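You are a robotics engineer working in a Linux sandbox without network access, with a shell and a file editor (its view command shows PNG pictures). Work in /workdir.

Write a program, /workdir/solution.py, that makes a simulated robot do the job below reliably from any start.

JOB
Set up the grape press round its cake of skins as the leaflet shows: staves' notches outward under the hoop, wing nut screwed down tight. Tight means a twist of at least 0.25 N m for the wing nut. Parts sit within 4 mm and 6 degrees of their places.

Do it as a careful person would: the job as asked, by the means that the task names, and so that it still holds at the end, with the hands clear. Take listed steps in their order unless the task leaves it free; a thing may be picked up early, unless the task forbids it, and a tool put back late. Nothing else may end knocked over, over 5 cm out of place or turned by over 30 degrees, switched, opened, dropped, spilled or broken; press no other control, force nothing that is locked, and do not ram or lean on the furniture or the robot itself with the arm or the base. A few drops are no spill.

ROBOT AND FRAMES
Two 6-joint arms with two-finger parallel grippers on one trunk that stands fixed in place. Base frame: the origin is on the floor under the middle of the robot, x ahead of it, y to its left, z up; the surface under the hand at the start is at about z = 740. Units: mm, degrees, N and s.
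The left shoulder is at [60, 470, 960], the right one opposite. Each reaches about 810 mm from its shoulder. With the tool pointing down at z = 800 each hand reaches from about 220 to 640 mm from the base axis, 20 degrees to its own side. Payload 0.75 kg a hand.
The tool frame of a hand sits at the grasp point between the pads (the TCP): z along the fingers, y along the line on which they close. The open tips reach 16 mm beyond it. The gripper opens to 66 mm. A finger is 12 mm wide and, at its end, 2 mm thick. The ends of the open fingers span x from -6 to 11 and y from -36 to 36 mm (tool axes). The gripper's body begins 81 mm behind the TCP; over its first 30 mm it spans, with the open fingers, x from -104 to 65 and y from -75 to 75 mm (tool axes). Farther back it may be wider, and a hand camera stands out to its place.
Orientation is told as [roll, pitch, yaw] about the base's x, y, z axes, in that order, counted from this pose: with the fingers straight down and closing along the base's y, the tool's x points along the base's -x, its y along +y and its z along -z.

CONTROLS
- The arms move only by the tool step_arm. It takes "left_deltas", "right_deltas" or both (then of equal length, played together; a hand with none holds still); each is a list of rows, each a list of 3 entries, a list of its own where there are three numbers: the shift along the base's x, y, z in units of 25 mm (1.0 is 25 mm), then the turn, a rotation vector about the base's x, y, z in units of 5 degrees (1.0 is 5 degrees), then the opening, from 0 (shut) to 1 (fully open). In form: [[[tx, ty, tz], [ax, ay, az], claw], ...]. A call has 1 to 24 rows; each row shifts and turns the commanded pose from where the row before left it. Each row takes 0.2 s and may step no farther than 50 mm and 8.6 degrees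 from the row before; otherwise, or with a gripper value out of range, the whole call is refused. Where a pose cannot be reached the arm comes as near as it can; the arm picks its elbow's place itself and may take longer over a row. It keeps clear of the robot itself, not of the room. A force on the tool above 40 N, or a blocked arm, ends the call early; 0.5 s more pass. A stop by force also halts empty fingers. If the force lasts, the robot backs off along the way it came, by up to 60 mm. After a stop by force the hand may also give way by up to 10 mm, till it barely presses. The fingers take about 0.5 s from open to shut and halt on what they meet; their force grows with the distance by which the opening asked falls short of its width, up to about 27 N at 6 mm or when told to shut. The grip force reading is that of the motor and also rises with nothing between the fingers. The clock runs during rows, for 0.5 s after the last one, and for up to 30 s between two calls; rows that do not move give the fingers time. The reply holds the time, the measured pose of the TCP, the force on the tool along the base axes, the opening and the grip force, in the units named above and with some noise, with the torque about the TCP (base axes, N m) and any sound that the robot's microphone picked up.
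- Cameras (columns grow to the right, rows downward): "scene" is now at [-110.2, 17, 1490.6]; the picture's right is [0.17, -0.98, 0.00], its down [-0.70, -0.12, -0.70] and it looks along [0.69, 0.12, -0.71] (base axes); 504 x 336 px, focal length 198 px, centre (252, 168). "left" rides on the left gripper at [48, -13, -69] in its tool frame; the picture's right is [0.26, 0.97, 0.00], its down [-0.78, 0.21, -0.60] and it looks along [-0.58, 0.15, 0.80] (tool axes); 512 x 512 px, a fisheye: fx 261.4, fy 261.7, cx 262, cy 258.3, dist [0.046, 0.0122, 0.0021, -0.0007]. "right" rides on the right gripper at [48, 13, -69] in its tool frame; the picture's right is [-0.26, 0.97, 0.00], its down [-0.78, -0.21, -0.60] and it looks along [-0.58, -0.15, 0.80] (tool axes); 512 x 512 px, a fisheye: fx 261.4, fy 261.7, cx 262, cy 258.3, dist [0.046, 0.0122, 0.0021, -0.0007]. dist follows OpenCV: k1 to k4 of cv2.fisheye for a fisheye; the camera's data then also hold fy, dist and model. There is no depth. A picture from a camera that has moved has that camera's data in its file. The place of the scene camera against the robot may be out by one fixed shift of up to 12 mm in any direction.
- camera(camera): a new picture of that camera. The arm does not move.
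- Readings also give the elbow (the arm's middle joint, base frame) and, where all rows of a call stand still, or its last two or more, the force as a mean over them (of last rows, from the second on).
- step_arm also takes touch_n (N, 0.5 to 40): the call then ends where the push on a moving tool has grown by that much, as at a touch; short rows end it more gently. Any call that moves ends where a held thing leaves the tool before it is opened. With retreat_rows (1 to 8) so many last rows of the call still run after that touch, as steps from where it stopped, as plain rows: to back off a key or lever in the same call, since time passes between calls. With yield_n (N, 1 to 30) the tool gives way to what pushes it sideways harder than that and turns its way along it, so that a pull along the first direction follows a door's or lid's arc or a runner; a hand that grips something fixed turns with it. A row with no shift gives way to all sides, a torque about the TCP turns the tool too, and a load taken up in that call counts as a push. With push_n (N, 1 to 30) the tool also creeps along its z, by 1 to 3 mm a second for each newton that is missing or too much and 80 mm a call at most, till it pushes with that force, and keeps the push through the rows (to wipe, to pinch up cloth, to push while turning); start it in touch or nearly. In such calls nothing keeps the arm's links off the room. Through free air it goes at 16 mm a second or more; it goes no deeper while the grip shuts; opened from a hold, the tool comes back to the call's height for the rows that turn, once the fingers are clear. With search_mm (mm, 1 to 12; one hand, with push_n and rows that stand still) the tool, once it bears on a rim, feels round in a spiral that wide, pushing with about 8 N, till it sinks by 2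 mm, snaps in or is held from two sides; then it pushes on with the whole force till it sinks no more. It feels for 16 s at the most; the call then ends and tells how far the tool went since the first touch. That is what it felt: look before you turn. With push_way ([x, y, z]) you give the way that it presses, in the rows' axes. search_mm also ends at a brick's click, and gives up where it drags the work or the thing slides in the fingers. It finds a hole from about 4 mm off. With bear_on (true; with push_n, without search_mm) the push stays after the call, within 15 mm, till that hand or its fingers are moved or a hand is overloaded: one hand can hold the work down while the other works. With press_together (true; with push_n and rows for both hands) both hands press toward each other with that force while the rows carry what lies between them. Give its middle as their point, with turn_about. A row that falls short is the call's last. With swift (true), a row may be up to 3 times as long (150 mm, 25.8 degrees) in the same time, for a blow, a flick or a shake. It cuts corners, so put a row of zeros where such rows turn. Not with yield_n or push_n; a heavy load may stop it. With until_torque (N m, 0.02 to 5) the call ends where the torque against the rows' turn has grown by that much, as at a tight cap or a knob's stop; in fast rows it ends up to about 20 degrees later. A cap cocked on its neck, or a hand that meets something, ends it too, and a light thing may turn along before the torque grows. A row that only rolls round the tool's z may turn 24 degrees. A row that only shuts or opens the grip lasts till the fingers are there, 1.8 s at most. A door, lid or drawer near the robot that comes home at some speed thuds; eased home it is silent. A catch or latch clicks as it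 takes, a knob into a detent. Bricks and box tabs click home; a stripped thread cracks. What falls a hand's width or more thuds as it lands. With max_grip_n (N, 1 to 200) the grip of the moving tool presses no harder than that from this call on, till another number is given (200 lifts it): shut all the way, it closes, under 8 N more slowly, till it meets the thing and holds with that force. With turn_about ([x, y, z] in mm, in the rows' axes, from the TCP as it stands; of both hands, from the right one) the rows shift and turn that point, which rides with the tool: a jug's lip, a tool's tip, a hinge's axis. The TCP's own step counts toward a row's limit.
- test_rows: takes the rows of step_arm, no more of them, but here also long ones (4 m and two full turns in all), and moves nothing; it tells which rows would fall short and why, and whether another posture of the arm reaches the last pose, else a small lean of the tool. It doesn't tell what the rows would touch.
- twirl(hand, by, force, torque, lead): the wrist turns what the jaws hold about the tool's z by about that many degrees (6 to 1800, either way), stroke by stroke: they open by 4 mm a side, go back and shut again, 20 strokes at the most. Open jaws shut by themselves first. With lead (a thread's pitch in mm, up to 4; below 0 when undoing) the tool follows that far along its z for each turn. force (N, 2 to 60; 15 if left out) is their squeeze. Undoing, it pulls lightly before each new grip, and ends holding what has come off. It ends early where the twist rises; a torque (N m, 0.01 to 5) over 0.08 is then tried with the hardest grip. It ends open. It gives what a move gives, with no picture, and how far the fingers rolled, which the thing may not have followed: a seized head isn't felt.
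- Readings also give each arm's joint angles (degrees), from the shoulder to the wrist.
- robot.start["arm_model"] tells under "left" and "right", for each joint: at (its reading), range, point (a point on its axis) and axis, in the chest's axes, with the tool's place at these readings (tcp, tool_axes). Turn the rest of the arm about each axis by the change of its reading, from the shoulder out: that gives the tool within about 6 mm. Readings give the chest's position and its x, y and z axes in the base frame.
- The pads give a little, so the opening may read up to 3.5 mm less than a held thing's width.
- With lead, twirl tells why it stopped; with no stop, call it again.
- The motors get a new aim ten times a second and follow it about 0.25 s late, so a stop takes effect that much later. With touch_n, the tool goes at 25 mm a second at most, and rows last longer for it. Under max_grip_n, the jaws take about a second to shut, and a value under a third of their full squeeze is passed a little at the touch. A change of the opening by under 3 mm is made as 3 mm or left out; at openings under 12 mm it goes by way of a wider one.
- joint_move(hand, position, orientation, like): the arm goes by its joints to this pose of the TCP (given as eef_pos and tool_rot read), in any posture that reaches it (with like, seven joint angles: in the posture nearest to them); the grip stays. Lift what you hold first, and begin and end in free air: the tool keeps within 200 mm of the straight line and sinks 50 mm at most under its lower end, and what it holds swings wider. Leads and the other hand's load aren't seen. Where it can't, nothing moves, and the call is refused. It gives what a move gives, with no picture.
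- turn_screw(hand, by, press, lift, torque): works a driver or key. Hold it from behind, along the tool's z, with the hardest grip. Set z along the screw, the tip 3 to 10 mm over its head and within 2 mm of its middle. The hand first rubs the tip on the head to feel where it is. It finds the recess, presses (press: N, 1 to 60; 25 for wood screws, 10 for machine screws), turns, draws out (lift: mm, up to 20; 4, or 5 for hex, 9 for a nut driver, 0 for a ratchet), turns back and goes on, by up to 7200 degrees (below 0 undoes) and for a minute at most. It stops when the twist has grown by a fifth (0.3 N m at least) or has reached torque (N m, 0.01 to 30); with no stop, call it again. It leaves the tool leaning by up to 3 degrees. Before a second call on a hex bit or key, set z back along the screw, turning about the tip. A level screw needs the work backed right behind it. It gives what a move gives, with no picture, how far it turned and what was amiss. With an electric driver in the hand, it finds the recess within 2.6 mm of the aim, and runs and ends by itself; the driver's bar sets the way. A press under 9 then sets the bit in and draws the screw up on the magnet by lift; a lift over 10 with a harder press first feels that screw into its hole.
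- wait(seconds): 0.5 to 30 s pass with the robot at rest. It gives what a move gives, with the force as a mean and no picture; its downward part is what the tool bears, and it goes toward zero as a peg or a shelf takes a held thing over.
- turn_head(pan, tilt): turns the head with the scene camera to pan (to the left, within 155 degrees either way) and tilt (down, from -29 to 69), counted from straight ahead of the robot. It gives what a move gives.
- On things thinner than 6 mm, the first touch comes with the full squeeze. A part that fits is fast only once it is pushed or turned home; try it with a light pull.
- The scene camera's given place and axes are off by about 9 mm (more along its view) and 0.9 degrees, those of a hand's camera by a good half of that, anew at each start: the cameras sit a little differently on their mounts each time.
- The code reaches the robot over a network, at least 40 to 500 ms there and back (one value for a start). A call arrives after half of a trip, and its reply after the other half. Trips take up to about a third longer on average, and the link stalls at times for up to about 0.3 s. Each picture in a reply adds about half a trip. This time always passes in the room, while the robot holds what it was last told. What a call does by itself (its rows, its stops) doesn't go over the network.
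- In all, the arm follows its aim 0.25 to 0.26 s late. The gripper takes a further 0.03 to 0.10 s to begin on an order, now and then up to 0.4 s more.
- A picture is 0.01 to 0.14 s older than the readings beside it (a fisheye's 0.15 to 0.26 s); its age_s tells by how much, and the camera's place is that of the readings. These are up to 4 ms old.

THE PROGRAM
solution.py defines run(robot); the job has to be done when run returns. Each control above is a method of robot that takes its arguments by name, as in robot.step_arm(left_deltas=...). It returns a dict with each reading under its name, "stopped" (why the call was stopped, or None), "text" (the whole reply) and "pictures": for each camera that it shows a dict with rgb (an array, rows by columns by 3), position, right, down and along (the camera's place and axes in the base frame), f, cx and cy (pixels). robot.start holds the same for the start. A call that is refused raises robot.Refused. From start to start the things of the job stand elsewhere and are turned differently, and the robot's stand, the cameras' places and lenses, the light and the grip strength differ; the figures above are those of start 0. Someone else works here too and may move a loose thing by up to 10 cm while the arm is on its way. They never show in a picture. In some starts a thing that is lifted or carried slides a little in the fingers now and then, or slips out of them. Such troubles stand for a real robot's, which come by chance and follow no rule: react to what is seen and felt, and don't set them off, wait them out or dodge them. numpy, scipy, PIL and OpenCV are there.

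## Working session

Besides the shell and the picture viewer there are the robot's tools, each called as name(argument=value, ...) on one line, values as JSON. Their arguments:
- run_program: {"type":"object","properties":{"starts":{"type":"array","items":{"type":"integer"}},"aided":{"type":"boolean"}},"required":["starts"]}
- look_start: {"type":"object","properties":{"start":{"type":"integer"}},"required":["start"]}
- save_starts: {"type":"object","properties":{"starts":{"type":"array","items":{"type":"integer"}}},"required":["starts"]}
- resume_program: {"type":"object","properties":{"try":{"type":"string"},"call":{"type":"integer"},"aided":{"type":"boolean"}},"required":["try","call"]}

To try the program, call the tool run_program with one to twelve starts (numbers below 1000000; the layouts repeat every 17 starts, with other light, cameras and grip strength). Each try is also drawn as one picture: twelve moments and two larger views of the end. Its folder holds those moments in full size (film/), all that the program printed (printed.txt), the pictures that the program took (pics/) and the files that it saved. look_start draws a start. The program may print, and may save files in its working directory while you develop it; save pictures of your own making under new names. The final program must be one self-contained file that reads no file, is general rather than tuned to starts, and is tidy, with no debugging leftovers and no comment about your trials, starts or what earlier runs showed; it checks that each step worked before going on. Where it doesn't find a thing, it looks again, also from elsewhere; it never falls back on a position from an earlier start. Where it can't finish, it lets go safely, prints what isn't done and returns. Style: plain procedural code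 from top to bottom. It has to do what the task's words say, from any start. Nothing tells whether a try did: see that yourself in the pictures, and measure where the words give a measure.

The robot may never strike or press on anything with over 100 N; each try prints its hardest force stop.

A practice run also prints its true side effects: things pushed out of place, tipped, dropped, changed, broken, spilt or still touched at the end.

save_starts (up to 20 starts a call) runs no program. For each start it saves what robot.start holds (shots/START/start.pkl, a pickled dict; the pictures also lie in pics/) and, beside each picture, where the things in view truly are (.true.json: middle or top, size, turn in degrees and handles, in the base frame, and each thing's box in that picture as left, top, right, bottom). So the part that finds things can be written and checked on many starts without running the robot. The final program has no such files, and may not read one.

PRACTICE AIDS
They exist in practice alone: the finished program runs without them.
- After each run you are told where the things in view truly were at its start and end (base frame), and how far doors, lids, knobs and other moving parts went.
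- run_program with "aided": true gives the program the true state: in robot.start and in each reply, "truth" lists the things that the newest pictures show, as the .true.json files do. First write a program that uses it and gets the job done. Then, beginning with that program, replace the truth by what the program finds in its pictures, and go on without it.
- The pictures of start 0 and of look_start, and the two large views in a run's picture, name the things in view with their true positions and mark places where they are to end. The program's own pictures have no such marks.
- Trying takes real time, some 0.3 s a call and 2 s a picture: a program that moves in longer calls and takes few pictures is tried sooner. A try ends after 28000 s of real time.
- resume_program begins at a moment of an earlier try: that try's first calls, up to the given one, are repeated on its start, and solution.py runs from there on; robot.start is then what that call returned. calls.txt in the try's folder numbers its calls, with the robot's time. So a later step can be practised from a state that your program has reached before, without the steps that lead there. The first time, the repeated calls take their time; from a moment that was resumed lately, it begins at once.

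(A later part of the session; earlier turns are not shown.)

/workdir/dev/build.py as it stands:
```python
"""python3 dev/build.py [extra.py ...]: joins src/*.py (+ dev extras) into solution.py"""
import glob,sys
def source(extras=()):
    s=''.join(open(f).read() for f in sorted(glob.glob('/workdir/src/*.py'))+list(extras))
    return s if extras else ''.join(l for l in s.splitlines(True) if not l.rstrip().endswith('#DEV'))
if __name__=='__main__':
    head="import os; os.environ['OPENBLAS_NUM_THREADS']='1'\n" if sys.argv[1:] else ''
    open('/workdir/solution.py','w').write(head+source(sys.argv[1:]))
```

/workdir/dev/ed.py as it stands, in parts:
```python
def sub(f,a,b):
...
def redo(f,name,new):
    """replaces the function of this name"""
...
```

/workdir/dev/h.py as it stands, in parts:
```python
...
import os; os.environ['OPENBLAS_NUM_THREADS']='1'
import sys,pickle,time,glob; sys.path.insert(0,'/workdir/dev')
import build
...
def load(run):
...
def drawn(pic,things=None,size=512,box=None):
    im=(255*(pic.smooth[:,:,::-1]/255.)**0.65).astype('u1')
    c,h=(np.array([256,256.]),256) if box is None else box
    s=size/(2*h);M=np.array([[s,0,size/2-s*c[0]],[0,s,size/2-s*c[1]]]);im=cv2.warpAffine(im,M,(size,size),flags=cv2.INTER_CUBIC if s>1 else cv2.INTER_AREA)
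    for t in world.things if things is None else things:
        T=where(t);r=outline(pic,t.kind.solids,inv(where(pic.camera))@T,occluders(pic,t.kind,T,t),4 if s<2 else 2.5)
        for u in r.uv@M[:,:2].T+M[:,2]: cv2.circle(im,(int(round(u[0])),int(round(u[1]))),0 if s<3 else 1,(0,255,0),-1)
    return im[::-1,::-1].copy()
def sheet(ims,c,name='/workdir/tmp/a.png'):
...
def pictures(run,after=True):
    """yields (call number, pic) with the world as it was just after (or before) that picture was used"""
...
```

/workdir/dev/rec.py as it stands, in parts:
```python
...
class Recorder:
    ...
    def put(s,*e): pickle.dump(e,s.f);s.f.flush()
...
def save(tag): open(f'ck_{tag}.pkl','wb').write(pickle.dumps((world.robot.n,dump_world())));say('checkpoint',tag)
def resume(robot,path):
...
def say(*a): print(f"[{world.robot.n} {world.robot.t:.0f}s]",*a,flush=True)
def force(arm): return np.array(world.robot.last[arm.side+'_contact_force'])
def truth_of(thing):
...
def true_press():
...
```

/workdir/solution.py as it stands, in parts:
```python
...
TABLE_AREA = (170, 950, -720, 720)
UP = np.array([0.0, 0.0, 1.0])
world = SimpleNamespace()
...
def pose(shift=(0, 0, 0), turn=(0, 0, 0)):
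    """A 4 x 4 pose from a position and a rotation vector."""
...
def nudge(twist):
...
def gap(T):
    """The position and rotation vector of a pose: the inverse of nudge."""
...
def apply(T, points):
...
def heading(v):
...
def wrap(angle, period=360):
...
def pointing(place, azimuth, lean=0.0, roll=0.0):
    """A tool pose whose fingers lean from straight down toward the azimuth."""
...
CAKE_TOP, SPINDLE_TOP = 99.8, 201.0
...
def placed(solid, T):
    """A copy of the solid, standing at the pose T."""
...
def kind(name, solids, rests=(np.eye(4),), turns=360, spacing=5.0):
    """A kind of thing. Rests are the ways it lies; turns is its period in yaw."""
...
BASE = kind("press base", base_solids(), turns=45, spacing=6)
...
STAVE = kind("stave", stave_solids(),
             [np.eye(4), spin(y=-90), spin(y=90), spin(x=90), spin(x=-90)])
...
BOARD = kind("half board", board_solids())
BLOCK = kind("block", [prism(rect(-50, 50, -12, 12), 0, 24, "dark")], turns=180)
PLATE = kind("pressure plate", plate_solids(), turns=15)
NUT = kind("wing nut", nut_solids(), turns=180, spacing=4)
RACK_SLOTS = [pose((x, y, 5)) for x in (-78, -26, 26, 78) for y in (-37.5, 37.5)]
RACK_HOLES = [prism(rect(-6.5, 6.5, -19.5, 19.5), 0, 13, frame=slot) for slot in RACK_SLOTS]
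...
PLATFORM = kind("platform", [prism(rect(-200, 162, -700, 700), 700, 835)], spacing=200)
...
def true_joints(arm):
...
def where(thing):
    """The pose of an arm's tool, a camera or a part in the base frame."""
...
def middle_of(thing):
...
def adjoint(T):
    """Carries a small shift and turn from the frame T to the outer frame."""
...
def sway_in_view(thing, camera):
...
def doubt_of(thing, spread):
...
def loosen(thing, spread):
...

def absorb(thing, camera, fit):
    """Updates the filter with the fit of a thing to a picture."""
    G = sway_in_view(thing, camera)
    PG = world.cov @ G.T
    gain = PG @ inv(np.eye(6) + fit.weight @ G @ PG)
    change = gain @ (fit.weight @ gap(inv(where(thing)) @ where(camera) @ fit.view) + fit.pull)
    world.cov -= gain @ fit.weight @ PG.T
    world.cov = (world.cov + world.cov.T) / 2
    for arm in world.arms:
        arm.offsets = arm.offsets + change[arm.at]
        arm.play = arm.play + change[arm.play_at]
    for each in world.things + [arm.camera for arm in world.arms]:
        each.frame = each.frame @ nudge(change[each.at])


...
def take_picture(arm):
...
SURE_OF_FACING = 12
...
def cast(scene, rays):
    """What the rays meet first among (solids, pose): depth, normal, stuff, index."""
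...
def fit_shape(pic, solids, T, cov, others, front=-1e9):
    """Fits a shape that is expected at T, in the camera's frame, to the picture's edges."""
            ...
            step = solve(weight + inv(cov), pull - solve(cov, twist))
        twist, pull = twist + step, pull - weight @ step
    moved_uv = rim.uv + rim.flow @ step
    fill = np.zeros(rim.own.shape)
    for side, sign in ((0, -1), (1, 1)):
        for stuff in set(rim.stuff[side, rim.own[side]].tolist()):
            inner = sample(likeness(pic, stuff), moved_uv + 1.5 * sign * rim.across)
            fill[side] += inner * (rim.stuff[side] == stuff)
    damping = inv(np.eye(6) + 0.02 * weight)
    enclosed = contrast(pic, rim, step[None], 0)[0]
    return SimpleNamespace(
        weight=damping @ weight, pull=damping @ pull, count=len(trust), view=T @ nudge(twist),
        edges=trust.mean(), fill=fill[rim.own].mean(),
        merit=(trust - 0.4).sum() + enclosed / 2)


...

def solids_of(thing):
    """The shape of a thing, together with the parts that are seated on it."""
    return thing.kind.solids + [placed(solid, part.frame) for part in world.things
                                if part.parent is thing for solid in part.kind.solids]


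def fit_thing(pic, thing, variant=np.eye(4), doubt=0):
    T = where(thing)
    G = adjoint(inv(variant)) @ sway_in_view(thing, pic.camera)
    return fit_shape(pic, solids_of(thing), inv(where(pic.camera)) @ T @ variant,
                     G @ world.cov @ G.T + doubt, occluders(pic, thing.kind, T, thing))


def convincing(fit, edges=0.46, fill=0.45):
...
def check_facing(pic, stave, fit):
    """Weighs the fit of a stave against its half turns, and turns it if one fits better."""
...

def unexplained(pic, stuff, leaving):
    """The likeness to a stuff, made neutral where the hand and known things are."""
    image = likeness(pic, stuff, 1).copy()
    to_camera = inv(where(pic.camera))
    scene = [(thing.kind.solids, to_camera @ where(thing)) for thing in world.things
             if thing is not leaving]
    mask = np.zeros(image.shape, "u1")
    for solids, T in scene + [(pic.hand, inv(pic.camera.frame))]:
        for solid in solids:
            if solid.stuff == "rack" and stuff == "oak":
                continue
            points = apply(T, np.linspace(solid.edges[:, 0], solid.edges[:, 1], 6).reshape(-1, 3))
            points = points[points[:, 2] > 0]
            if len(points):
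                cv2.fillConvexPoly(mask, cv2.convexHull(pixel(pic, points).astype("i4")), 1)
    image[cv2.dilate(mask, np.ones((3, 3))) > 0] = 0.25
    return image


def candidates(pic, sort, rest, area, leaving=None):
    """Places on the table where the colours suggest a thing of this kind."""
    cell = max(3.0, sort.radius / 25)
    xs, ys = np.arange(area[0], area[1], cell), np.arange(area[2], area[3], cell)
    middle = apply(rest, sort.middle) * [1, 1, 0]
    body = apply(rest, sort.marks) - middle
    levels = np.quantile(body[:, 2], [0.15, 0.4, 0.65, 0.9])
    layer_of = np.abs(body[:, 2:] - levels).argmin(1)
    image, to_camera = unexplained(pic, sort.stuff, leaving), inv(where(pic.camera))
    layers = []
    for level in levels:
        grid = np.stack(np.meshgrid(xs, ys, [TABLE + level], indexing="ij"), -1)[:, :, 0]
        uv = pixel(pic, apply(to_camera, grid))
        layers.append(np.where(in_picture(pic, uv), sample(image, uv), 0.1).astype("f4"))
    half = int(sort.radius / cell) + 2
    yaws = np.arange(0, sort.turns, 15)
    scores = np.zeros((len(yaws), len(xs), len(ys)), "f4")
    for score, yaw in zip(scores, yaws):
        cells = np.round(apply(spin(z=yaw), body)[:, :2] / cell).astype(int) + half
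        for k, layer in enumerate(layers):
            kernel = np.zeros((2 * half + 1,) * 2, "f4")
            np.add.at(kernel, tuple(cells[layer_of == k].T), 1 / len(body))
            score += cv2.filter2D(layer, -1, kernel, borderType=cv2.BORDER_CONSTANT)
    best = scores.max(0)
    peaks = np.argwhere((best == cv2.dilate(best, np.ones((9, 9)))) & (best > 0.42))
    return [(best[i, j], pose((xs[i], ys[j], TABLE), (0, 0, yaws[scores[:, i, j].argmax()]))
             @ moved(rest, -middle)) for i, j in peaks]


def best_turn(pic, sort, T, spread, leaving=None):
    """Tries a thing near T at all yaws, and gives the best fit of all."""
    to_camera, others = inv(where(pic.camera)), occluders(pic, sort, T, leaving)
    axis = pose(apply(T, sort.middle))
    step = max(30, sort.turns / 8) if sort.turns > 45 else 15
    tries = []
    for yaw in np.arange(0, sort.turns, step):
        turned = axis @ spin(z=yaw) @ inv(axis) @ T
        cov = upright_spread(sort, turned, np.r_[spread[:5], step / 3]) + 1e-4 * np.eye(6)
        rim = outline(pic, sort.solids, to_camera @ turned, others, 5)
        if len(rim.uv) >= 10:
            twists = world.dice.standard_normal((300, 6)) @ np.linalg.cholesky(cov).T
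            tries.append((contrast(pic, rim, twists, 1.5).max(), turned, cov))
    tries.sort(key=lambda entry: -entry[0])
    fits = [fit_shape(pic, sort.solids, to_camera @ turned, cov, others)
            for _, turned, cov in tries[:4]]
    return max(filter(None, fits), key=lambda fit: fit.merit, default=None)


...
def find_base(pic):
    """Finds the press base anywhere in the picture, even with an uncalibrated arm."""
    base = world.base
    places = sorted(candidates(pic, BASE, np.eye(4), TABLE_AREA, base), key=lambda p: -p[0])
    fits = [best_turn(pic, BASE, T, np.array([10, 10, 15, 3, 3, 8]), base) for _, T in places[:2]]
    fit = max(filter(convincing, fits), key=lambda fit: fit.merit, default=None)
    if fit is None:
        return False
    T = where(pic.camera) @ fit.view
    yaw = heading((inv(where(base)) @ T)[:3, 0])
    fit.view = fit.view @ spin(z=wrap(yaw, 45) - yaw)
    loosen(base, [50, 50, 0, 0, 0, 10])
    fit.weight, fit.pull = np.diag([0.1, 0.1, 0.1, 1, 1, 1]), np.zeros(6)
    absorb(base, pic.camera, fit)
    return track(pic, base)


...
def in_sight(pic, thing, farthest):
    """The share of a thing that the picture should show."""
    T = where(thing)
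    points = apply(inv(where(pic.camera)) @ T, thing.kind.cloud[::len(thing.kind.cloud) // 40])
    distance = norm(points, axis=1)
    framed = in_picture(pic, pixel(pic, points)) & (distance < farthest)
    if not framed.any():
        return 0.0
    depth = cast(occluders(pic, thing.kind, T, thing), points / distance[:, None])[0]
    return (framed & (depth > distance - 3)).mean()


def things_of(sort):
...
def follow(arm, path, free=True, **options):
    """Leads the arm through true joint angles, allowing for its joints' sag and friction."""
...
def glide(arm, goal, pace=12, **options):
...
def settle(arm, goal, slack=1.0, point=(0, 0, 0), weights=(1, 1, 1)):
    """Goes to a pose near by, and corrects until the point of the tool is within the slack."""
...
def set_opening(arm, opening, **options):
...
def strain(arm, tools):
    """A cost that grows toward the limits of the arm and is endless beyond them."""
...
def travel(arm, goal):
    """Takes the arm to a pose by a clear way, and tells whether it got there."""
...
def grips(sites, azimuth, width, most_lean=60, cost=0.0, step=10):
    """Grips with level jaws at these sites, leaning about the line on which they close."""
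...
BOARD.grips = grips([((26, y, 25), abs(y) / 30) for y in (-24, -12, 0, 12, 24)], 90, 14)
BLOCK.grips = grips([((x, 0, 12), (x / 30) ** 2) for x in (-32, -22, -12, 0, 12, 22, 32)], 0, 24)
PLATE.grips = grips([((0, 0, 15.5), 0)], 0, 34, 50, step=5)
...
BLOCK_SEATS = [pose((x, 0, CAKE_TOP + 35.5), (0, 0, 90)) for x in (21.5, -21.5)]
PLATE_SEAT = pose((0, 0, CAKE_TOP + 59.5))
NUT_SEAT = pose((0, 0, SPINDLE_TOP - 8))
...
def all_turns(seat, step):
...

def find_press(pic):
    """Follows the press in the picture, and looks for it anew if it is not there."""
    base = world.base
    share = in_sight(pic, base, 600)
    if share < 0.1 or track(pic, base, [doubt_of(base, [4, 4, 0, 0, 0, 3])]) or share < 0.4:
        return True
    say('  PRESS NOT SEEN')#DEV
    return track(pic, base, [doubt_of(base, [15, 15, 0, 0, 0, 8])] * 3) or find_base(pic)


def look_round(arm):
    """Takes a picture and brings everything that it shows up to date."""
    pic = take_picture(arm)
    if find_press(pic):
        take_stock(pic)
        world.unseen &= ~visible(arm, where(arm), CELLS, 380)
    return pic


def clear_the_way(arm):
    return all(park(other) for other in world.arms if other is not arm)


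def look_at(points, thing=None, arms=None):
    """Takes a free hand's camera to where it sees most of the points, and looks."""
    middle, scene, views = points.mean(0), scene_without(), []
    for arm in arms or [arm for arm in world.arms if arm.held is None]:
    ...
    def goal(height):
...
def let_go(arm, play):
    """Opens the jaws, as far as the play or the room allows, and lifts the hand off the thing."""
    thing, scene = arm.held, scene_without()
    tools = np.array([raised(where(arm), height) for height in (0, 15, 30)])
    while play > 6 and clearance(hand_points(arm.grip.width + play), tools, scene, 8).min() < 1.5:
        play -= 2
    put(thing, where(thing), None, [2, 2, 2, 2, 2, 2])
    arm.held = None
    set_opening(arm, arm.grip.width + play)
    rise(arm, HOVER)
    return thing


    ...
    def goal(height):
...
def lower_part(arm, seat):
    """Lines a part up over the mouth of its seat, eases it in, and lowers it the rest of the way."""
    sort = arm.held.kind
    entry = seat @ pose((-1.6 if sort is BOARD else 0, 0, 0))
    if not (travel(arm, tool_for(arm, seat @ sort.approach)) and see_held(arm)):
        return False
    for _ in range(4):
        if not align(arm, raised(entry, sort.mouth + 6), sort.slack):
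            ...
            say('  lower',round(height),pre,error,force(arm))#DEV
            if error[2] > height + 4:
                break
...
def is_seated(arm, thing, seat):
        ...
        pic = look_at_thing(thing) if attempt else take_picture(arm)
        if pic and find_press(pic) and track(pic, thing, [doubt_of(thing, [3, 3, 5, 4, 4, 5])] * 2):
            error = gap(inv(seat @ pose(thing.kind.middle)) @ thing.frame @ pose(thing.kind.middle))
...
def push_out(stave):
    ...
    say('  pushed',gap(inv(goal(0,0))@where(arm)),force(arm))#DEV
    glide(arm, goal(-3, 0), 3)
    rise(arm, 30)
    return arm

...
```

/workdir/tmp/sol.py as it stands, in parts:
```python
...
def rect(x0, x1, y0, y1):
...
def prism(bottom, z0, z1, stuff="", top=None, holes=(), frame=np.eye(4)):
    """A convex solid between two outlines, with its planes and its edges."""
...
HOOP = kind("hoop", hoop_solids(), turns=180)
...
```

View /workdir/tmp/a.png

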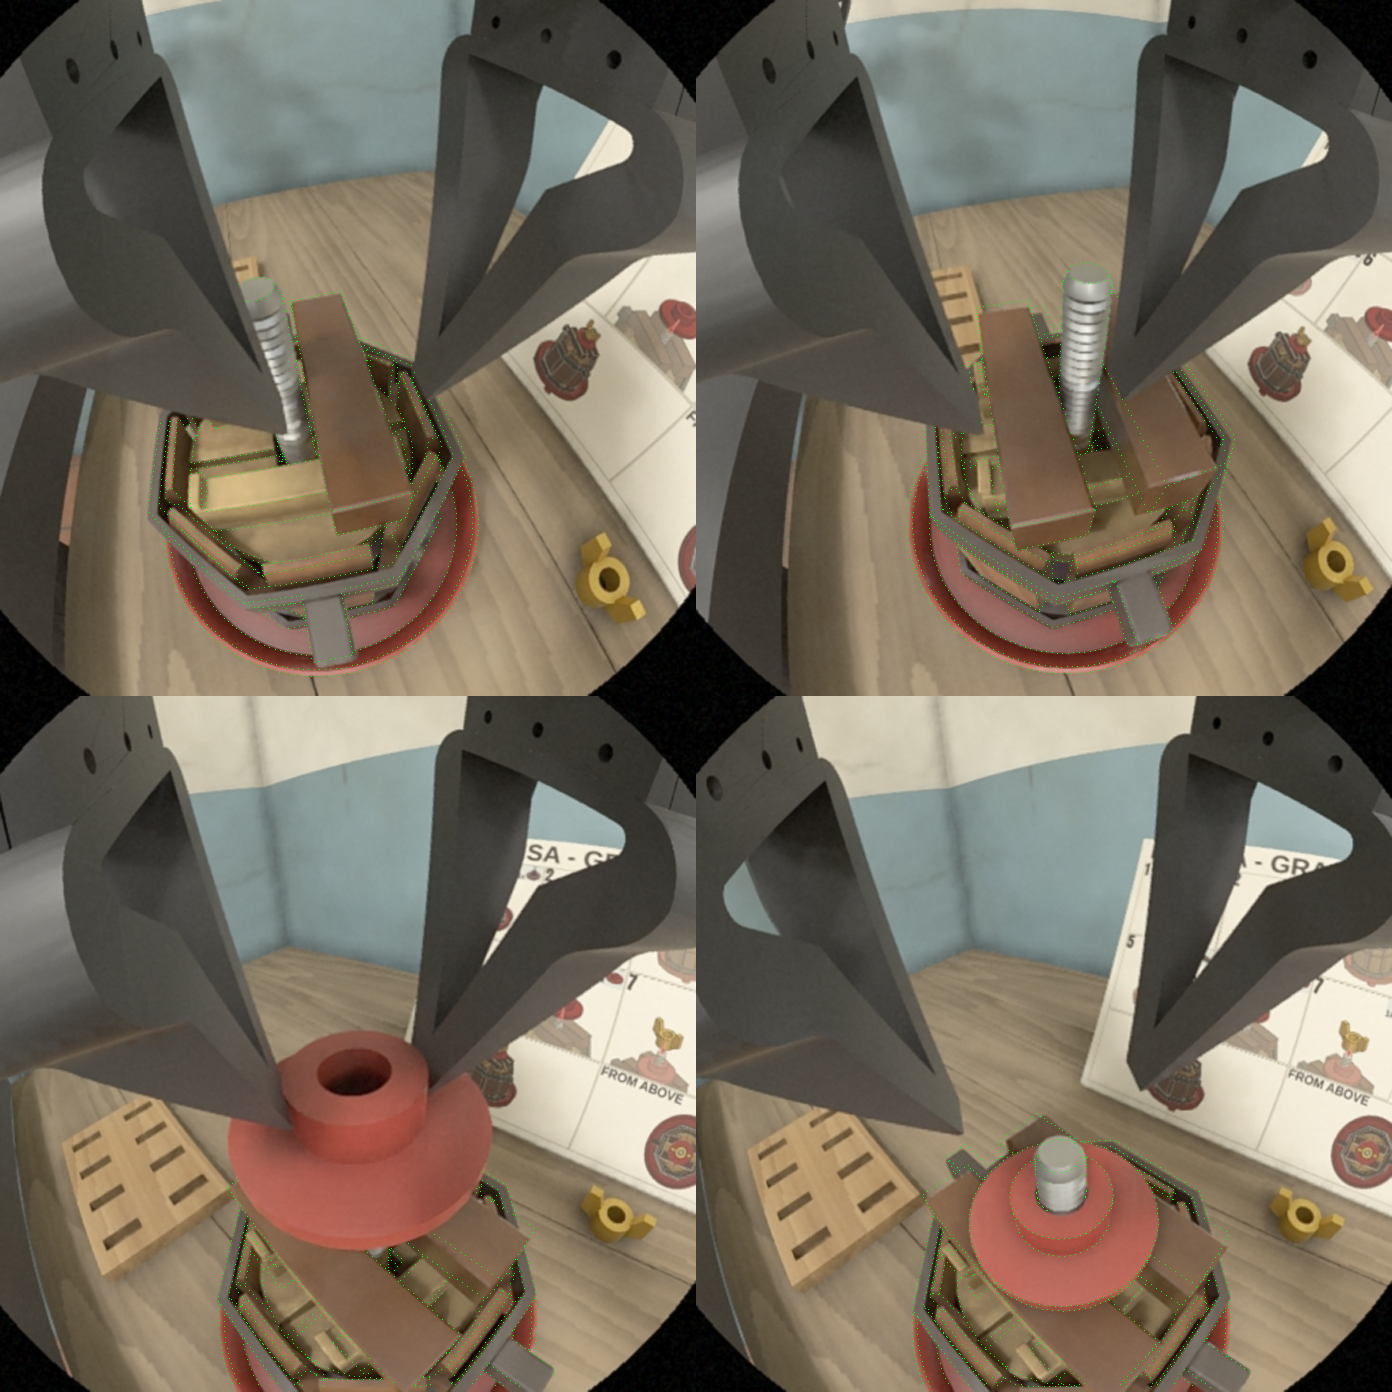

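```bash
cd /workdir/dev; cat > /workdir/tmp/e.py <<'E'
import sys; sys.path.insert(0,'/workdir/dev')
from ed import *
sub('b','''RACK_SLOTS = [''','''RACK_SLOTS = [''')
redo('d','solids_of','''
def parts_on(thing):
    return [part for part in world.things if part.parent is thing]
''')
redo('d','occluders','''
def occluders(pic, sort, T, leaving=()):
    """The hand and the known things that may overlap a thing at T in the picture."""
    to_camera = inv(where(pic.camera))
    scene = [(pic.hand, inv(pic.camera.frame)), (PLATFORM.solids, to_camera)]
    way = apply(to_camera @ T, sort.middle)
    for thing in world.things:
        if not any(thing is other for other in leaving):
            view = to_camera @ where(thing)
            other = apply(view, thing.kind.middle)
            span = sort.radius / norm(way) + thing.kind.radius / norm(other)
            if norm(way / norm(way) - other / norm(other)) < 1.2 * span:
                scene.append((thing.kind.solids, view))
    return scene
''')
redo('d','fit_thing','''
def fit_thing(pic, thing, variant=np.eye(4), doubt=0, parts=()):
    """Fits a known thing, or one shape of it and some of the parts on it."""
    T = where(thing)
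    G = adjoint(inv(variant)) @ sway_in_view(thing, pic.camera)
    solids = thing.kind.solids + [placed(solid, part.frame)
                                  for part in parts for solid in part.kind.solids]
    return fit_shape(pic, solids, inv(where(pic.camera)) @ T @ variant,
                     G @ world.cov @ G.T + doubt, occluders(pic, thing.kind, T, [thing, *parts]))
''')
redo('d','track','''
def track(pic, thing, doubts=(), parts=()):
    """Fits a known thing to the picture and, if it is there, updates the filter.

    Doubts are covariances of moves that it may have made; one is taken if it fits much better.
    """
    bar = (0.32 if parts else 0.39, 0.3) if doubts else (0.46, 0.45)
    fit, taken = fit_thing(pic, thing, parts=parts), 0
    for doubt in doubts:
        rival = fit_thing(pic, thing, doubt=doubt, parts=parts)
        if convincing(rival, *bar) and (
                fit is None or rival.merit > fit.merit + abs(fit.merit) / 12 + 2):
            fit, taken = rival, doubt
    if not convincing(fit, *bar):
        return False
    world.cov[thing.at, thing.at] += taken
    if thing.kind is STAVE and thing.parent is None and thing.facing < 3 * SURE_OF_FACING:
        fit = check_facing(pic, thing, fit)
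        if not convincing(fit, *bar):
            return False
    absorb(thing, pic.camera, fit, 1.0 if parts else 0.14)
    thing.misses, thing.sightings = 0, thing.sightings + 1
    return True
''')
sub('d','''    damping = inv(np.eye(6) + 0.02 * weight)
''','')
sub('d','''        weight=damping @ weight, pull=damping @ pull, count=len(trust), view=T @ nudge(twist),
        edges=trust.mean(), fill=fill[rim.own].mean(),
        merit=(trust - 0.4).sum() + enclosed / 2)''','''        weight=weight, pull=pull, count=len(trust), view=T @ nudge(twist), edges=trust.mean(),
        fill=fill[rim.own].mean(), merit=(trust - 0.4).sum() + enclosed / 2)''')
sub('c','''def absorb(thing, camera, fit):
    """Updates the filter with the fit of a thing to a picture."""
    G = sway_in_view(thing, camera)
    PG = world.cov @ G.T
    gain = PG @ inv(np.eye(6) + fit.weight @ G @ PG)
    change = gain @ (fit.weight @ gap(inv(where(thing)) @ where(camera) @ fit.view) + fit.pull)
    world.cov -= gain @ fit.weight @ PG.T''','''def absorb(thing, camera, fit, finest=0.14):
    """Updates the filter with the fit of a thing to a picture, trusting it no finer than given."""
    damping = inv(np.eye(6) + finest ** 2 * fit.weight)
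    weight, pull = damping @ fit.weight, damping @ fit.pull
    G = sway_in_view(thing, camera)
    PG = world.cov @ G.T
    gain = PG @ inv(np.eye(6) + weight @ G @ PG)
    change = gain @ (weight @ gap(inv(where(thing)) @ where(camera) @ fit.view) + pull)
    world.cov -= gain @ weight @ PG.T''')
sub('d','def best_turn(pic, sort, T, spread, leaving=None):','def best_turn(pic, sort, T, spread, leaving=()):')
sub('d','''def unexplained(pic, stuff, leaving):''','''def unexplained(pic, stuff, leaving):''')
sub('d','''             if thing is not leaving]
    mask''','''             if not any(thing is other for other in leaving)]
    mask''')
sub('d','def candidates(pic, sort, rest, area, leaving=None):','def candidates(pic, sort, rest, area, leaving=()):')
sub('d','''    places = sorted(candidates(pic, BASE, np.eye(4), TABLE_AREA, base), key=lambda p: -p[0])
    fits = [best_turn(pic, BASE, T, np.array([10, 10, 15, 3, 3, 8]), base) for _, T in places[:2]]''','''    press = [base] + parts_on(base)
    places = sorted(candidates(pic, BASE, np.eye(4), TABLE_AREA, press), key=lambda p: -p[0])
    fits = [best_turn(pic, BASE, T, np.array([10, 10, 15, 3, 3, 8]), press) for _, T in places[:2]]''')
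sub('d','''    absorb(base, pic.camera, fit)
    return track(pic, base)''','''    absorb(base, pic.camera, fit)
    return track(pic, base, parts=parts_on(base))''')
sub('d','''    depth = cast(occluders(pic, thing.kind, T, thing), points / distance[:, None])[0]''','''    others = occluders(pic, thing.kind, T, [thing] + parts_on(thing))
    depth = cast(others, points / distance[:, None])[0]''')
redo('h','find_press','''
def find_press(pic):
    """Follows the press as a whole, or finds it anew, and then measures it part by part."""
    base = world.base
    share, parts = in_sight(pic, base, 600), parts_on(base)
    if share < 0.1:
        return True
    if not track(pic, base, [doubt_of(base, [4, 4, 0, 0, 0, 3])], parts):
        if share < 0.4:
            return True
        say('  PRESS NOT SEEN')#DEV
        if not (track(pic, base, [doubt_of(base, [15, 15, 0, 0, 0, 8])] * 3, parts)
                or find_base(pic)):
            return False
    if parts and norm(middle_of(base) - where(pic.camera)[:3, 3]) < 330:
        for thing in [base] + [part for part in parts if part.kind is not STAVE]:
            track(pic, thing)
    return True


def unsettle_press():
    """After a touch, the parts on the press may lie a little differently."""
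    for part in parts_on(world.base):
        if part.kind is not STAVE:
            loosen(part, [1, 1, 0, 0, 0, 1.5])
''')
sub('i','''    put(thing, where(thing), None, [2, 2, 2, 2, 2, 2])
''','''    put(thing, where(thing), None, [2, 2, 2, 2, 2, 2])
    unsettle_press()
''')
sub('j','''    glide(arm, goal(-3, 0), 3)
''','''    glide(arm, goal(-3, 0), 3)
    unsettle_press()
''')
sub('g','grips([((x, 0, 12), (x / 30) ** 2)','grips([((x, 0, 17), (x / 30) ** 2)')
sub('j','if error[2] > height + 4:','if error[2] > height + (6 if step else 4):')
sub('j','''        if pic and find_press(pic) and track(pic, thing, [doubt_of(thing, [3, 3, 5, 4, 4, 5])] * 2):''','''        if pic and find_press(pic) and track(pic, thing, [doubt_of(thing, [3, 3, 5, 4, 4, 5])] * 2):''')
E
python3 /workdir/tmp/e.py; sed -i 's/occluders(pic,t.kind,T,t)/occluders(pic,t.kind,T,[t])/' h.py; grep -n "occluders\|solids_of" ../src/*.py | cut -c1-140
cat > ../src/k_nut.py <<'E'


# ------------------------------------------------------------------ screwing the nut down

FORK, PITCH, FULL_ROLL, WING_LEAD = 44.0, 4.0, 150.0, 22.0


def fork_axis(arm, nut, lean):
    """A leaning tool frame in the middle of the nut."""
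    middle = apply(where(world.base), (0, 0, nut.frame[2, 3] + 17))
    return pointing(middle, heading(middle - arm.shoulder), lean)


def fork(axis, roll, back=0.0):
    """The open jaws astride the nut, rolled about the axis and drawn back along it."""
    return axis @ pose((0, 0, -16 - back), (0, 0, roll))


def fork_stance(nut):
    """The arm that reaches the nut with the least lean, and that lean."""
    for lean in range(0, 46, 2):
        for arm in world.arms:
            axis = fork_axis(arm, nut, lean)
            if max(strain(arm, fork(axis, 0, back)) for back in (0, 50)) < 1.0:
                return arm, lean
    return None, None


def wing_roll(axis, nut):
    """The roll at which the jaws would lie in the plane of the wings."""
    return heading(np.cross(UP, axis[:3, :3].T @ where(nut)[:3, 1])) - 90


def roll_fork(arm, to, pace, **options):
    """Rolls the wrist alone, by so many degrees a row."""
    start = true_joints(arm)
    end = np.r_[start[:5], to * arm.signs[5]]
    steps = np.linspace(start, end, int(abs(end[5] - start[5]) / pace) + 2)[1:]
    return follow(arm, steps, free=False, **options)
E
cat > t6.py <<'E'
def torque(arm): return np.array(world.robot.last[arm.side+'_ft_torque'])
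def stroke_test():
    nut=things_of(NUT)[0];arm,lean=fork_stance(nut);say(arm.side,lean)
    clear_the_way(arm);set_opening(arm,FORK)
    for k in range(9):
        axis=fork_axis(arm,nut,lean);entry=wrap(wing_roll(axis,nut)-90+65,180)-65
        if k==0: say(travel(arm,fork(axis,entry,50)))
        else: roll_fork(arm,entry,8)
        pic=take_picture(arm);find_press(pic);ok=track(pic,nut,[doubt_of(nut,[.3,.3,1,.3,.3,15])])
        axis=fork_axis(arm,nut,lean);entry=wrap(wing_roll(axis,nut)-90+65,180)-65
        say(k,'entry',round(entry),ok,gap(nut.frame),truth_of(nut)[1:3],true_press().split(' est')[0])
        settle(arm,fork(axis,entry,30),1.5,(0,0,16));find_press(take_picture(arm));axis=fork_axis(arm,nut,lean)
        settle(arm,fork(axis,entry),1.0,(0,0,16))
        before=wing_roll(axis,nut)
        if nut.frame[2,3]>183:
            st=roll_fork(arm,FULL_ROLL,8);say('  ',st,torque(arm)*100,force(arm))
        else:
            if not hasattr(world,'near'): world.near=1;save('near')
            for r in np.arange(entry+40,FULL_ROLL,10):
                st=roll_fork(arm,r,3);tz=torque(arm)@where(arm)[:3,2]
                say('  ',round(r),st,round(true_joints(arm)[5]*arm.signs[5],1),'tz',round(tz,2),force(arm),truth_of(nut)[2],true_press().split(' est')[0])
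                if abs(tz)>0.45: break
        got=true_joints(arm)[5]*arm.signs[5]
        turn=max(got+WING_LEAD-entry-90,0)
        nut.frame=pose((0,0,-turn*PITCH/360),(0,0,-turn))@nut.frame;loosen(nut,[0,0,.3,0,0,8])
        tz=torque(arm)@where(arm)[:3,2]
        roll_fork(arm,got-45,8);glide(arm,where(arm)@pose((0,0,-50)))
        if abs(tz)>0.45: break
def run(robot):
    resume(robot,'028_start19/ck_bo1.pkl')
    for t in things_of(BOARD): t.frame[2,3]=CAKE_TOP
    unsettle_press();unsettle_press()
    for tag,sort,seats in [(f'bl{i}',BLOCK,all_turns(s,180)) for i,s in enumerate(BLOCK_SEATS)]+[('plate',PLATE,all_turns(PLATE_SEAT,20)),('nut',NUT,all_turns(NUT_SEAT,20))]:
        if not fill(sort,seats): say('FAILED');return
        save(tag)
    say(true_press())
    stroke_test()
E
cd ..; python3 dev/build.py dev/rec.py dev/t6.py; python3 -c "import ast;ast.parse(open('solution.py').read())"
```

```text
../src/d_vision.py:252:def occluders(pic, sort, T, leaving=()):
../src/d_vision.py:278:                     G @ world.cov @ G.T + doubt, occluders(pic, thing.kind, T, [thing, *parts]))
../src/d_vision.py:384:    to_camera, others = inv(where(pic.camera)), occluders(pic, sort, T, leaving)
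../src/d_vision.py:477:    others = occluders(pic, thing.kind, T, [thing] + parts_on(thing))
```

resume_program(try="028_start19", call=506, aided=true)

```text
start 19: the program ran to its end; ended at 1278 s after 240 calls; force stops 0; side effects: none; picture: runs/030_start19/film.png
truly, at the start (base frame, mm): press base middle [367.0, -8.0, 840.0], turned -94.0 degrees; oak stave middle [545.0, 164.0, 791.0], turned -133.0 degrees; oak stave middle [364.0, 379.0, 791.0], turned 102.0 degrees; oak stave middle [529.0, 265.0, 791.0], turned -96.0 degrees; oak stave middle [452.0, 421.0, 791.0], turned 55.0 degrees; oak stave middle [223.0, -50.0, 791.0], turned 30.0 degrees; oak stave middle [425.0, 127.0, 791.0], turned 91.0 degrees; oak stave middle [456.0, 266.0, 791.0], turned -121.0 degrees; oak stave middle [445.0, 198.0, 791.0], turned 122.0 degrees; iron hoop middle [272.0, -273.0, 749.0], turned -86.0 degrees; half board middle [431.0, -173.0, 760.0], turned -83.0 degrees; dark block middle [536.0, -280.0, 752.0], turned -68.0 degrees; half board middle [451.0, -391.0, 760.0], turned 1.0 degrees; dark block middle [305.0, -527.0, 752.0], turned -48.0 degrees; pressure plate middle [559.0, -530.0, 750.0], turned 104.0 degrees; wing nut middle [538.0, -134.0, 757.0], turned -96.0 degrees
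truly, at the end (base frame, mm): press base middle [376.0, -11.0, 840.0], turned -95.0 degrees; oak stave middle [329.0, -51.0, 817.0], turned -140.0 degrees; oak stave middle [371.0, -72.0, 817.0], turned -95.0 degrees; oak stave middle [337.0, 35.0, 817.0], turned 130.0 degrees; oak stave middle [381.0, 49.0, 817.0], turned 85.0 degrees; oak stave middle [437.0, -16.0, 817.0], turned -5.0 degrees; oak stave middle [422.0, 28.0, 817.0], turned 40.0 degrees; oak stave middle [315.0, -6.0, 817.0], turned 175.0 degrees; oak stave middle [416.0, -57.0, 817.0], turned -50.0 degrees; iron hoop middle [376.0, -12.0, 855.0], turned 85.0 degrees; half board middle [372.0, -40.0, 860.0], turned -95.0 degrees; dark block middle [396.0, -15.0, 888.0], turned 84.0 degrees; half board middle [376.0, 16.0, 860.0], turned 85.0 degrees; dark block middle [355.0, -13.0, 888.0], turned -95.0 degrees; pressure plate middle [375.0, -12.0, 910.0], turned 117.0 degrees; wing nut middle [376.0, -11.0, 940.0], turned 144.0 degrees
ray([  0.,   0., 170.]), 117.0, 0, 'est', array([ -0.3,   0.1, 169.6]))
[590 1014s] checkpoint plate
[590 1014s] wing nut right 32.2 lean 20.0 turn 0 cost 2.2  [ 537.4 -133.8  756.9]
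[603 1030s]   pick True 31.3 [-0.8 -0.2 -0.6  0.3  0.2 -0.1] [ 1.2  0.6 -4.7]
[612 1040s]   aligned [ 0.3  0.1 14.1 -0.1 -0.1  0.1] [-3.8 -5.3 -2.2] [-0.7 -0.2 -0.7  0.4  0.2 -0.1]
[614 1044s]   pressed [-0.3  0.1 -1.   0.  -0.2 -0.1] [2.  1.9 4.8] [-1.2 -0.1 -0.5  0.4  0.3 -0.1]
[617 1049s]   seated? [-0.1  0.1 -0.9  0.1 -0.2 -0. ] ('true-base', array([  0.,   0., 209.]), -124.0, 0, 'est', array([  0.2,  -0. , 209.1]))
[617 1049s] checkpoint nut
[617 1049s] base [376. -11.] -95.0 est[-2.9 -1.5] 62/1 61/0 60/0 60/1 61/0 60/1 61/0 61/0 hoop(0,-2,115,0,0) board(-1,-29,120,0,0) block(20,-2,148,-1,0) board(-2,27,120,0,0) block(-21,-4,148,0,0) plate(-1,-1,170,32,0) nut(0,0,209,-29,0)
[617 1049s] right 8
[619 1053s] True
[620 1053s] 0 entry 0 True [  -0.    -0.1  192.8   -0.    -0.2 -120. ] (array([  0.,   0., 209.]), -124.0) base [376. -11.] -95.0
[627 1064s]    None [11. -6.  7.] [-1.3 -1.4 -3.1]
[632 1075s] 1 entry -89 True [  0.    0.1 191.9   0.1   0.  148.5] (array([  0.,   0., 208.]), 144.0) base [376. -11.] -95.0
[644 1093s]    None [-4.  0.  5.] [ 1.3  2.7 -1.2]
[649 1103s] 2 entry -89 True [ -0.   -0.1 190.5   0.    0.  -30.8] (array([  0.,   0., 207.]), -35.0) base [376. -11.] -95.0
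[659 1119s]    None [  6. -12.   5.] [-2.2 -3.9 -0.1]
[664 1130s] 3 entry -91 True [ -0.    0.1 189.4   0.   -0.  151. ] (array([  0.,   0., 206.]), 147.0) base [376. -11.] -95.0
[672 1144s]    None [-1.  1.  2.] [-2.9 -3.1 -1.1]
[677 1154s] 4 entry -91 True [  0.   -0.  188.3  -0.    0.  -29. ] (array([  0.,   0., 205.]), -33.0) base [376. -11.] -95.0
[685 1169s]    None [-16.  11.   5.] [4.2 4.6 1.5]
[690 1179s] 5 entry -86 True [ -0.    0.  187.3  -0.   -0.  146.2] (array([  0.,   0., 204.]), 142.0) base [376. -11.] -95.0
[701 1197s]    None [ 1. -6.  3.] [-1.3 -2.  -2.4]
[706 1207s] 6 entry -90 True [  0.   -0.  186.4   0.    0.  -30.5] (array([  0.,   0., 203.]), -35.0) base [376. -11.] -95.0
[714 1221s]    None [ 9. -4.  3.] [-3.  -5.  -1.2]
[719 1232s] 7 entry -92 True [ -0.    0.  185.4  -0.   -0.  151.5] (array([  0.,   0., 202.]), 147.0) base [376. -11.] -95.0
[731 1250s]    None [ 5. -5.  4.] [-4.9 -8.3 -1.3]
[736 1260s] 8 entry -88 True [  0.   -0.  184.3   0.    0.  -31.9] (array([  0.,   0., 201.]), -36.0) base [376. -11.] -95.0
[744 1275s]    None [ 0. -8.  5.] [ 1.2  2.  -0.9]
```

```bash
cd /workdir; head -21 runs/030_start19/printed.txt | cut -c1-170; cd dev; python3 - <<'E'
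from h import *
for n,get in pictures('030'):
    if n in (590,617,736):
        pic=get();print(n,[(t.kind.name[:2],(t.frame@[*t.kind.middle,1])[:3].round(1).tolist()) for t in parts_on(world.base) if t.kind is not STAVE],heading(where(world.base)[:3,0]))
print(BLOCK.middle,BOARD.middle,HOOP.middle,PLATE.middle,NUT.middle,STAVE.middle)
E
```

```text
[506 0s] block right 24 lean 20.0 turn 0 cost 3.2  [ 535.1 -280.4  751.4]
[524 907s]   pick True 22.9 [-1.1 -1.2  2.1 -0.5 -0.8 -0. ] [ 0.   0.1 -2.5]
[531 919s]   aligned [ 0.1 -0.4 10.9  0.2 -0.1  0.2] [-3.8 -3.3 -0.9] [-1.  -1.2  1.9 -0.3 -0.8  0.1]
[533 922s]   lower -1 [-0.7 -0.1 -0.2] [-0.8  0.  -0.1  0.1  0.   0.4] [1.1 1.3 2.1]
[536 926s]   seated? [ 1.3 -0.8  0.2  0.4 -1.5 -1.3] ('true-base', array([ 20.,  -4., 148.]), 84.0, 0, 'est', array([ 20.7,  -2.9, 147.5]))
[536 926s] checkpoint bl0
[536 926s] block right 24 lean 10.0 turn 0 cost 4.3  [ 303.7 -528.8  751.5]
[550 946s]   pick True 22.9 [ 0.  -1.  -0.9 -0.2  0.2 -0.9] [-0.4  0.1 -3.8]
[555 957s]   aligned [-0.5 -0.2 10.9  0.6 -0.  -0. ] [0.5 1.6 2.2] [ 0.  -1.1 -0.9 -0.2  0.3 -0.8]
[557 960s]   lower -1 [-0.4 -1.4 -0.6] [-0.7 -1.1 -0.9 -0.   0.1  0.1] [-0.2  0.4  2.6]
[560 964s]   seated? [-1.8 -0.3 -0.3  0.   1.6 -0.7] ('true-base', array([-21.,  -1., 148.]), -95.0, 0, 'est', array([-21.2,  -0.2, 147. ]))
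[560 964s] checkpoint bl1
[560 964s] pressure plate right 34 lean 20.0 turn 45 cost 1.9  [ 558.4 -532.3  750. ]
[574 985s]   pick True 33.1 [-0.1 -0.2 -0.2  0.3 -0.2  0.6] [ 0.5 -0.9 -5.1]
[581 997s]   aligned [-0.  -0.1 49.9 -0.1 -0.1 -0.1] [-4.4 -5.  -4. ] [-0.1 -0.  -0.3  0.6 -0.1  0.9]
[583 1000s]   lower 37 [ 1.1  0.8 37.3] [ 0.8  1.1 37.2 -0.  -0.2  0.2] [1.2 0.5 0.1]
[585 1004s]   lower 18 [ 1.8  0.2 18.1] [ 1.5  0.5 17.7 -0.   0.4  0.1] [-0.2  1.  -0.5]
[587 1008s]   lower -1 [1.9 0.5 0.9] [ 1.4  0.4  0.7  0.3  0.3 -0. ] [ 0.  -0.3  3. ]
[590 1014s]   seated? [-0.1  0.4  0.3 -0.7  0.1  0.1] ('true-base', array([  0.,   0., 170.]), 117.0, 0, 'est', array([ -0.3,   0.1, 169.6]))
[590 1014s] checkpoint plate
[590 1014s] wing nut right 32.2 lean 20.0 turn 0 cost 2.2  [ 537.4 -133.8  756.9]
590 [('ha', [-1.4, -28.1, 118.3]), ('bl', [21.0, -2.4, 146.6]), ('ho', [-0.4, -1.9, 114.7]), ('ha', [-1.2, 27.9, 118.7]), ('bl', [-21.3, -2.8, 147.1]), ('pr', [-0.4, 0.1, 169.3])] -4.279642229605811
617 [('ha', [-1.6, -28.3, 118.3]), ('wi', [0.1, 0.1, 210.0]), ('bl', [21.3, -2.8, 146.5]), ('ho', [-0.4, -2.2, 114.7]), ('ha', [-1.3, 28.1, 118.8]), ('bl', [-21.4, -3.2, 147.0]), ('pr', [-0.4, -0.5, 170.0])] -4.1845535781329675
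736 [('ha', [-1.3, -28.7, 118.4]), ('wi', [0.0, -0.0, 201.3]), ('bl', [21.0, -2.5, 146.8]), ('ho', [-0.1, -1.4, 115.0]), ('ha', [-1.4, 27.5, 118.6]), ('bl', [-21.5, -3.1, 147.2]), ('pr', [-0.4, -0.3, 170.3])] -4.270963532111723
[ 0.  0. 12.] [26.7  0.  19.1] [0. 0. 9.] [ 0.  0. 10.] [ 0. -0. 17.] [ 0.  0. 51.]
```

```bash
cd /workdir/dev; python3 - <<'E'
from h import *
for name,k,r in load('030'):
    if name=='world': n=k['n'];continue
    if name!='start' and r.get('truth') and n+1 in (531,532,533,534,535,536,555,556,557,558,559,560,590):
        print(n+1,name,[(t['centre'],t['yaw'],t['tilt']) for t in r['truth'] if t['name']=='dark block' and t['centre'][2]>800],np.array(r['right_eef_pos']))
ims=[]
for n,get in pictures('030'):
    if n in (533,536,557):
        pic=get();ims.append(drawn(pic,things_of(BLOCK),460,(np.array([256,220.]),170)));print(n,[middle_of(t)-where(world.base)[:3,3]+[376,-11,740] for t in things_of(BLOCK)],gap(pic.camera.frame))
sheet(ims,3)
E
```

```text
Traceback (most recent call last):
  File "<stdin>", line 5, in <module>
KeyError: 'right_eef_pos'
```

```bash
cd /workdir/dev; python3 - <<'E'
from h import *
for name,k,r in load('030'):
    if name=='world': n=k['n'];continue
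    if name=='step_arm' and r.get('truth') and n+1 in (530,532,534,535,554,556,558,559,589):
        print(n+1,[(t['centre'],t['yaw'],t['tilt']) for t in r['truth'] if t['name']=='dark block' and t['centre'][2]>800],np.array(r['right_eef_pos']))
ims=[]
for n,get in pictures('030'):
    if n in (533,536,557):
        pic=get();ims.append(drawn(pic,things_of(BLOCK),460,(np.array([256,220.]),190)));print(n,[middle_of(t)-where(world.base)[:3,3]+[376,-11,740] for t in things_of(BLOCK)],gap(pic.camera.frame))
sheet(ims,3)
E
```

```text
530 [([396.0, -16.0, 901.0], 85.0, 1)] [392.4 -46.1 913.8]
532 [([396.0, -15.0, 889.0], 85.0, 1)] [392.9 -45.4 902.6]
534 [([396.0, -15.0, 888.0], 84.0, 0)] [393.  -44.9 900.7]
535 [([396.0, -15.0, 888.0], 84.0, 0)] [393.4 -44.2 945.4]
554 [([396.0, -15.0, 888.0], 84.0, 0), ([354.0, -12.0, 900.0], -95.0, 1)] [350.8 -39.8 911. ]
556 [([396.0, -15.0, 888.0], 84.0, 0), ([355.0, -12.0, 889.0], -95.0, 1)] [351.6 -39.7 899.5]
558 [([396.0, -15.0, 888.0], 84.0, 0), ([355.0, -12.0, 888.0], -95.0, 0)] [351.2 -40.1 899.5]
559 [([396.0, -15.0, 888.0], 84.0, 0), ([355.0, -12.0, 888.0], -95.0, 0)] [350.5 -39.3 944.5]
589 [([396.0, -15.0, 888.0], 84.0, 0), ([355.0, -12.0, 888.0], -95.0, 0)] [377.   -8.4 972.1]
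533 [array([397.6, -11.9, 887.2]), array([ 306.8, -526.7,  751.4])] [ 43.1  13.1 -63.8 -26.5 -32.8 100.5]
536 [array([396.7, -13.9, 887.3]), array([ 306.8, -526.7,  751.3])] [ 43.1  13.1 -63.8 -26.5 -32.8 100.5]
557 [array([397.4, -14.2, 887.1]), array([355.7, -10.2, 886.4])] [ 43.   13.1 -63.8 -26.4 -32.7 100.5]
```

View /workdir/tmp/a.png

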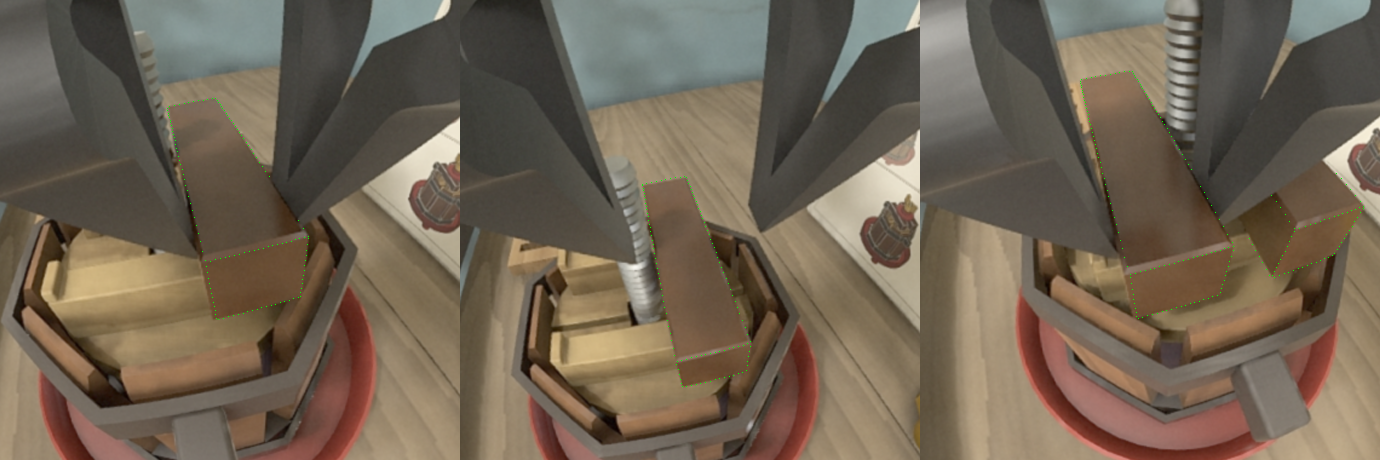

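```bash
cd /workdir/dev; python3 - <<'E'
from h import *
R={}
for run,ns in (('030',(526,531,533,536,552,555,557,560)),('029',(528,530,533,559,561)),('028',(535,537,566,568))):
  for n,get in pictures(run):
    if n in ns:
        pic=get();b=world.base;t=pic.arm.held or things_of(BLOCK)[-1]
        if not pic.arm.held: t=min(things_of(BLOCK),key=lambda t:norm(middle_of(t)-where(pic.arm)[:3,3]))
        f0=fit_thing(pic,b,doubt=np.diag([1,1,1,.1,.1,.1]))
        if f0 is None: continue
        tr=min([x for x in world.robot.truth if x['name']=='dark block'],key=lambda x:norm(middle_of(t)-x['centre']))
        cam=inv(where(pic.camera));o=[]
        for d in (0,.2,.4,.6):
            s=[prism(rect(-50+d,50-d,-12+d,12-d),d,24-d,'dark')]
            f=fit_shape(pic,s,cam@where(t),np.diag([4,4,4,1,1,1.]),occluders(pic,BLOCK,where(t),[t]))
            e=apply(inv(f0.view)@f.view,(0,0,12));e=where(b)[:3,:3]@e+[376,-11,740]-tr['centre'];o.append(e);R.setdefault(d,[]).append(e)
        if run=='030': print(n,*o,f"{f0.edges:.2f}")
for d in R: print(d,np.median(R[d],0),np.std(R[d],0))
E
```

```text
531 [ 0.2  3.  -2.3] [-0.1  1.5 -1.2] [-0.3  0.6 -0.4] [-0.2  0.5 -0.2] 0.63
533 [ 1.   3.1 -1.6] [ 0.9  2.3 -0.9] [ 0.8  1.5 -0.2] [0.8 0.7 0.5] 0.62
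536 [ 0.4  1.5 -1.3] [ 0.2  0.7 -0. ] [ 0.  -0.1  1.2] [-0.2 -0.9  2.4] 0.66
555 [ 0.5  0.7 -0.8] [ 0.8  0.7 -0.8] [ 0.7 -0.   0. ] [ 0.6 -0.6  0.7] 0.66
557 [ 1.   2.2 -2.6] [ 0.9  1.5 -1.8] [ 0.7  0.8 -1. ] [ 0.6  0.3 -0.4] 0.65
560 [ 0.3  1.2 -2.9] [-0.   0.5 -0.5] [-0.1 -0.1  0.6] [-0.3 -0.7  1.9] 0.67
0 [ 0.6  2.2 -2.3] [0.5 1.2 1.8]
0.2 [ 0.8  1.5 -1.1] [0.6 1.1 1.7]
0.4 [ 0.7  0.8 -0.3] [0.7 1.  1.6]
0.6 [0.6 0.5 0.4] [0.8 1.1 1.6]
```

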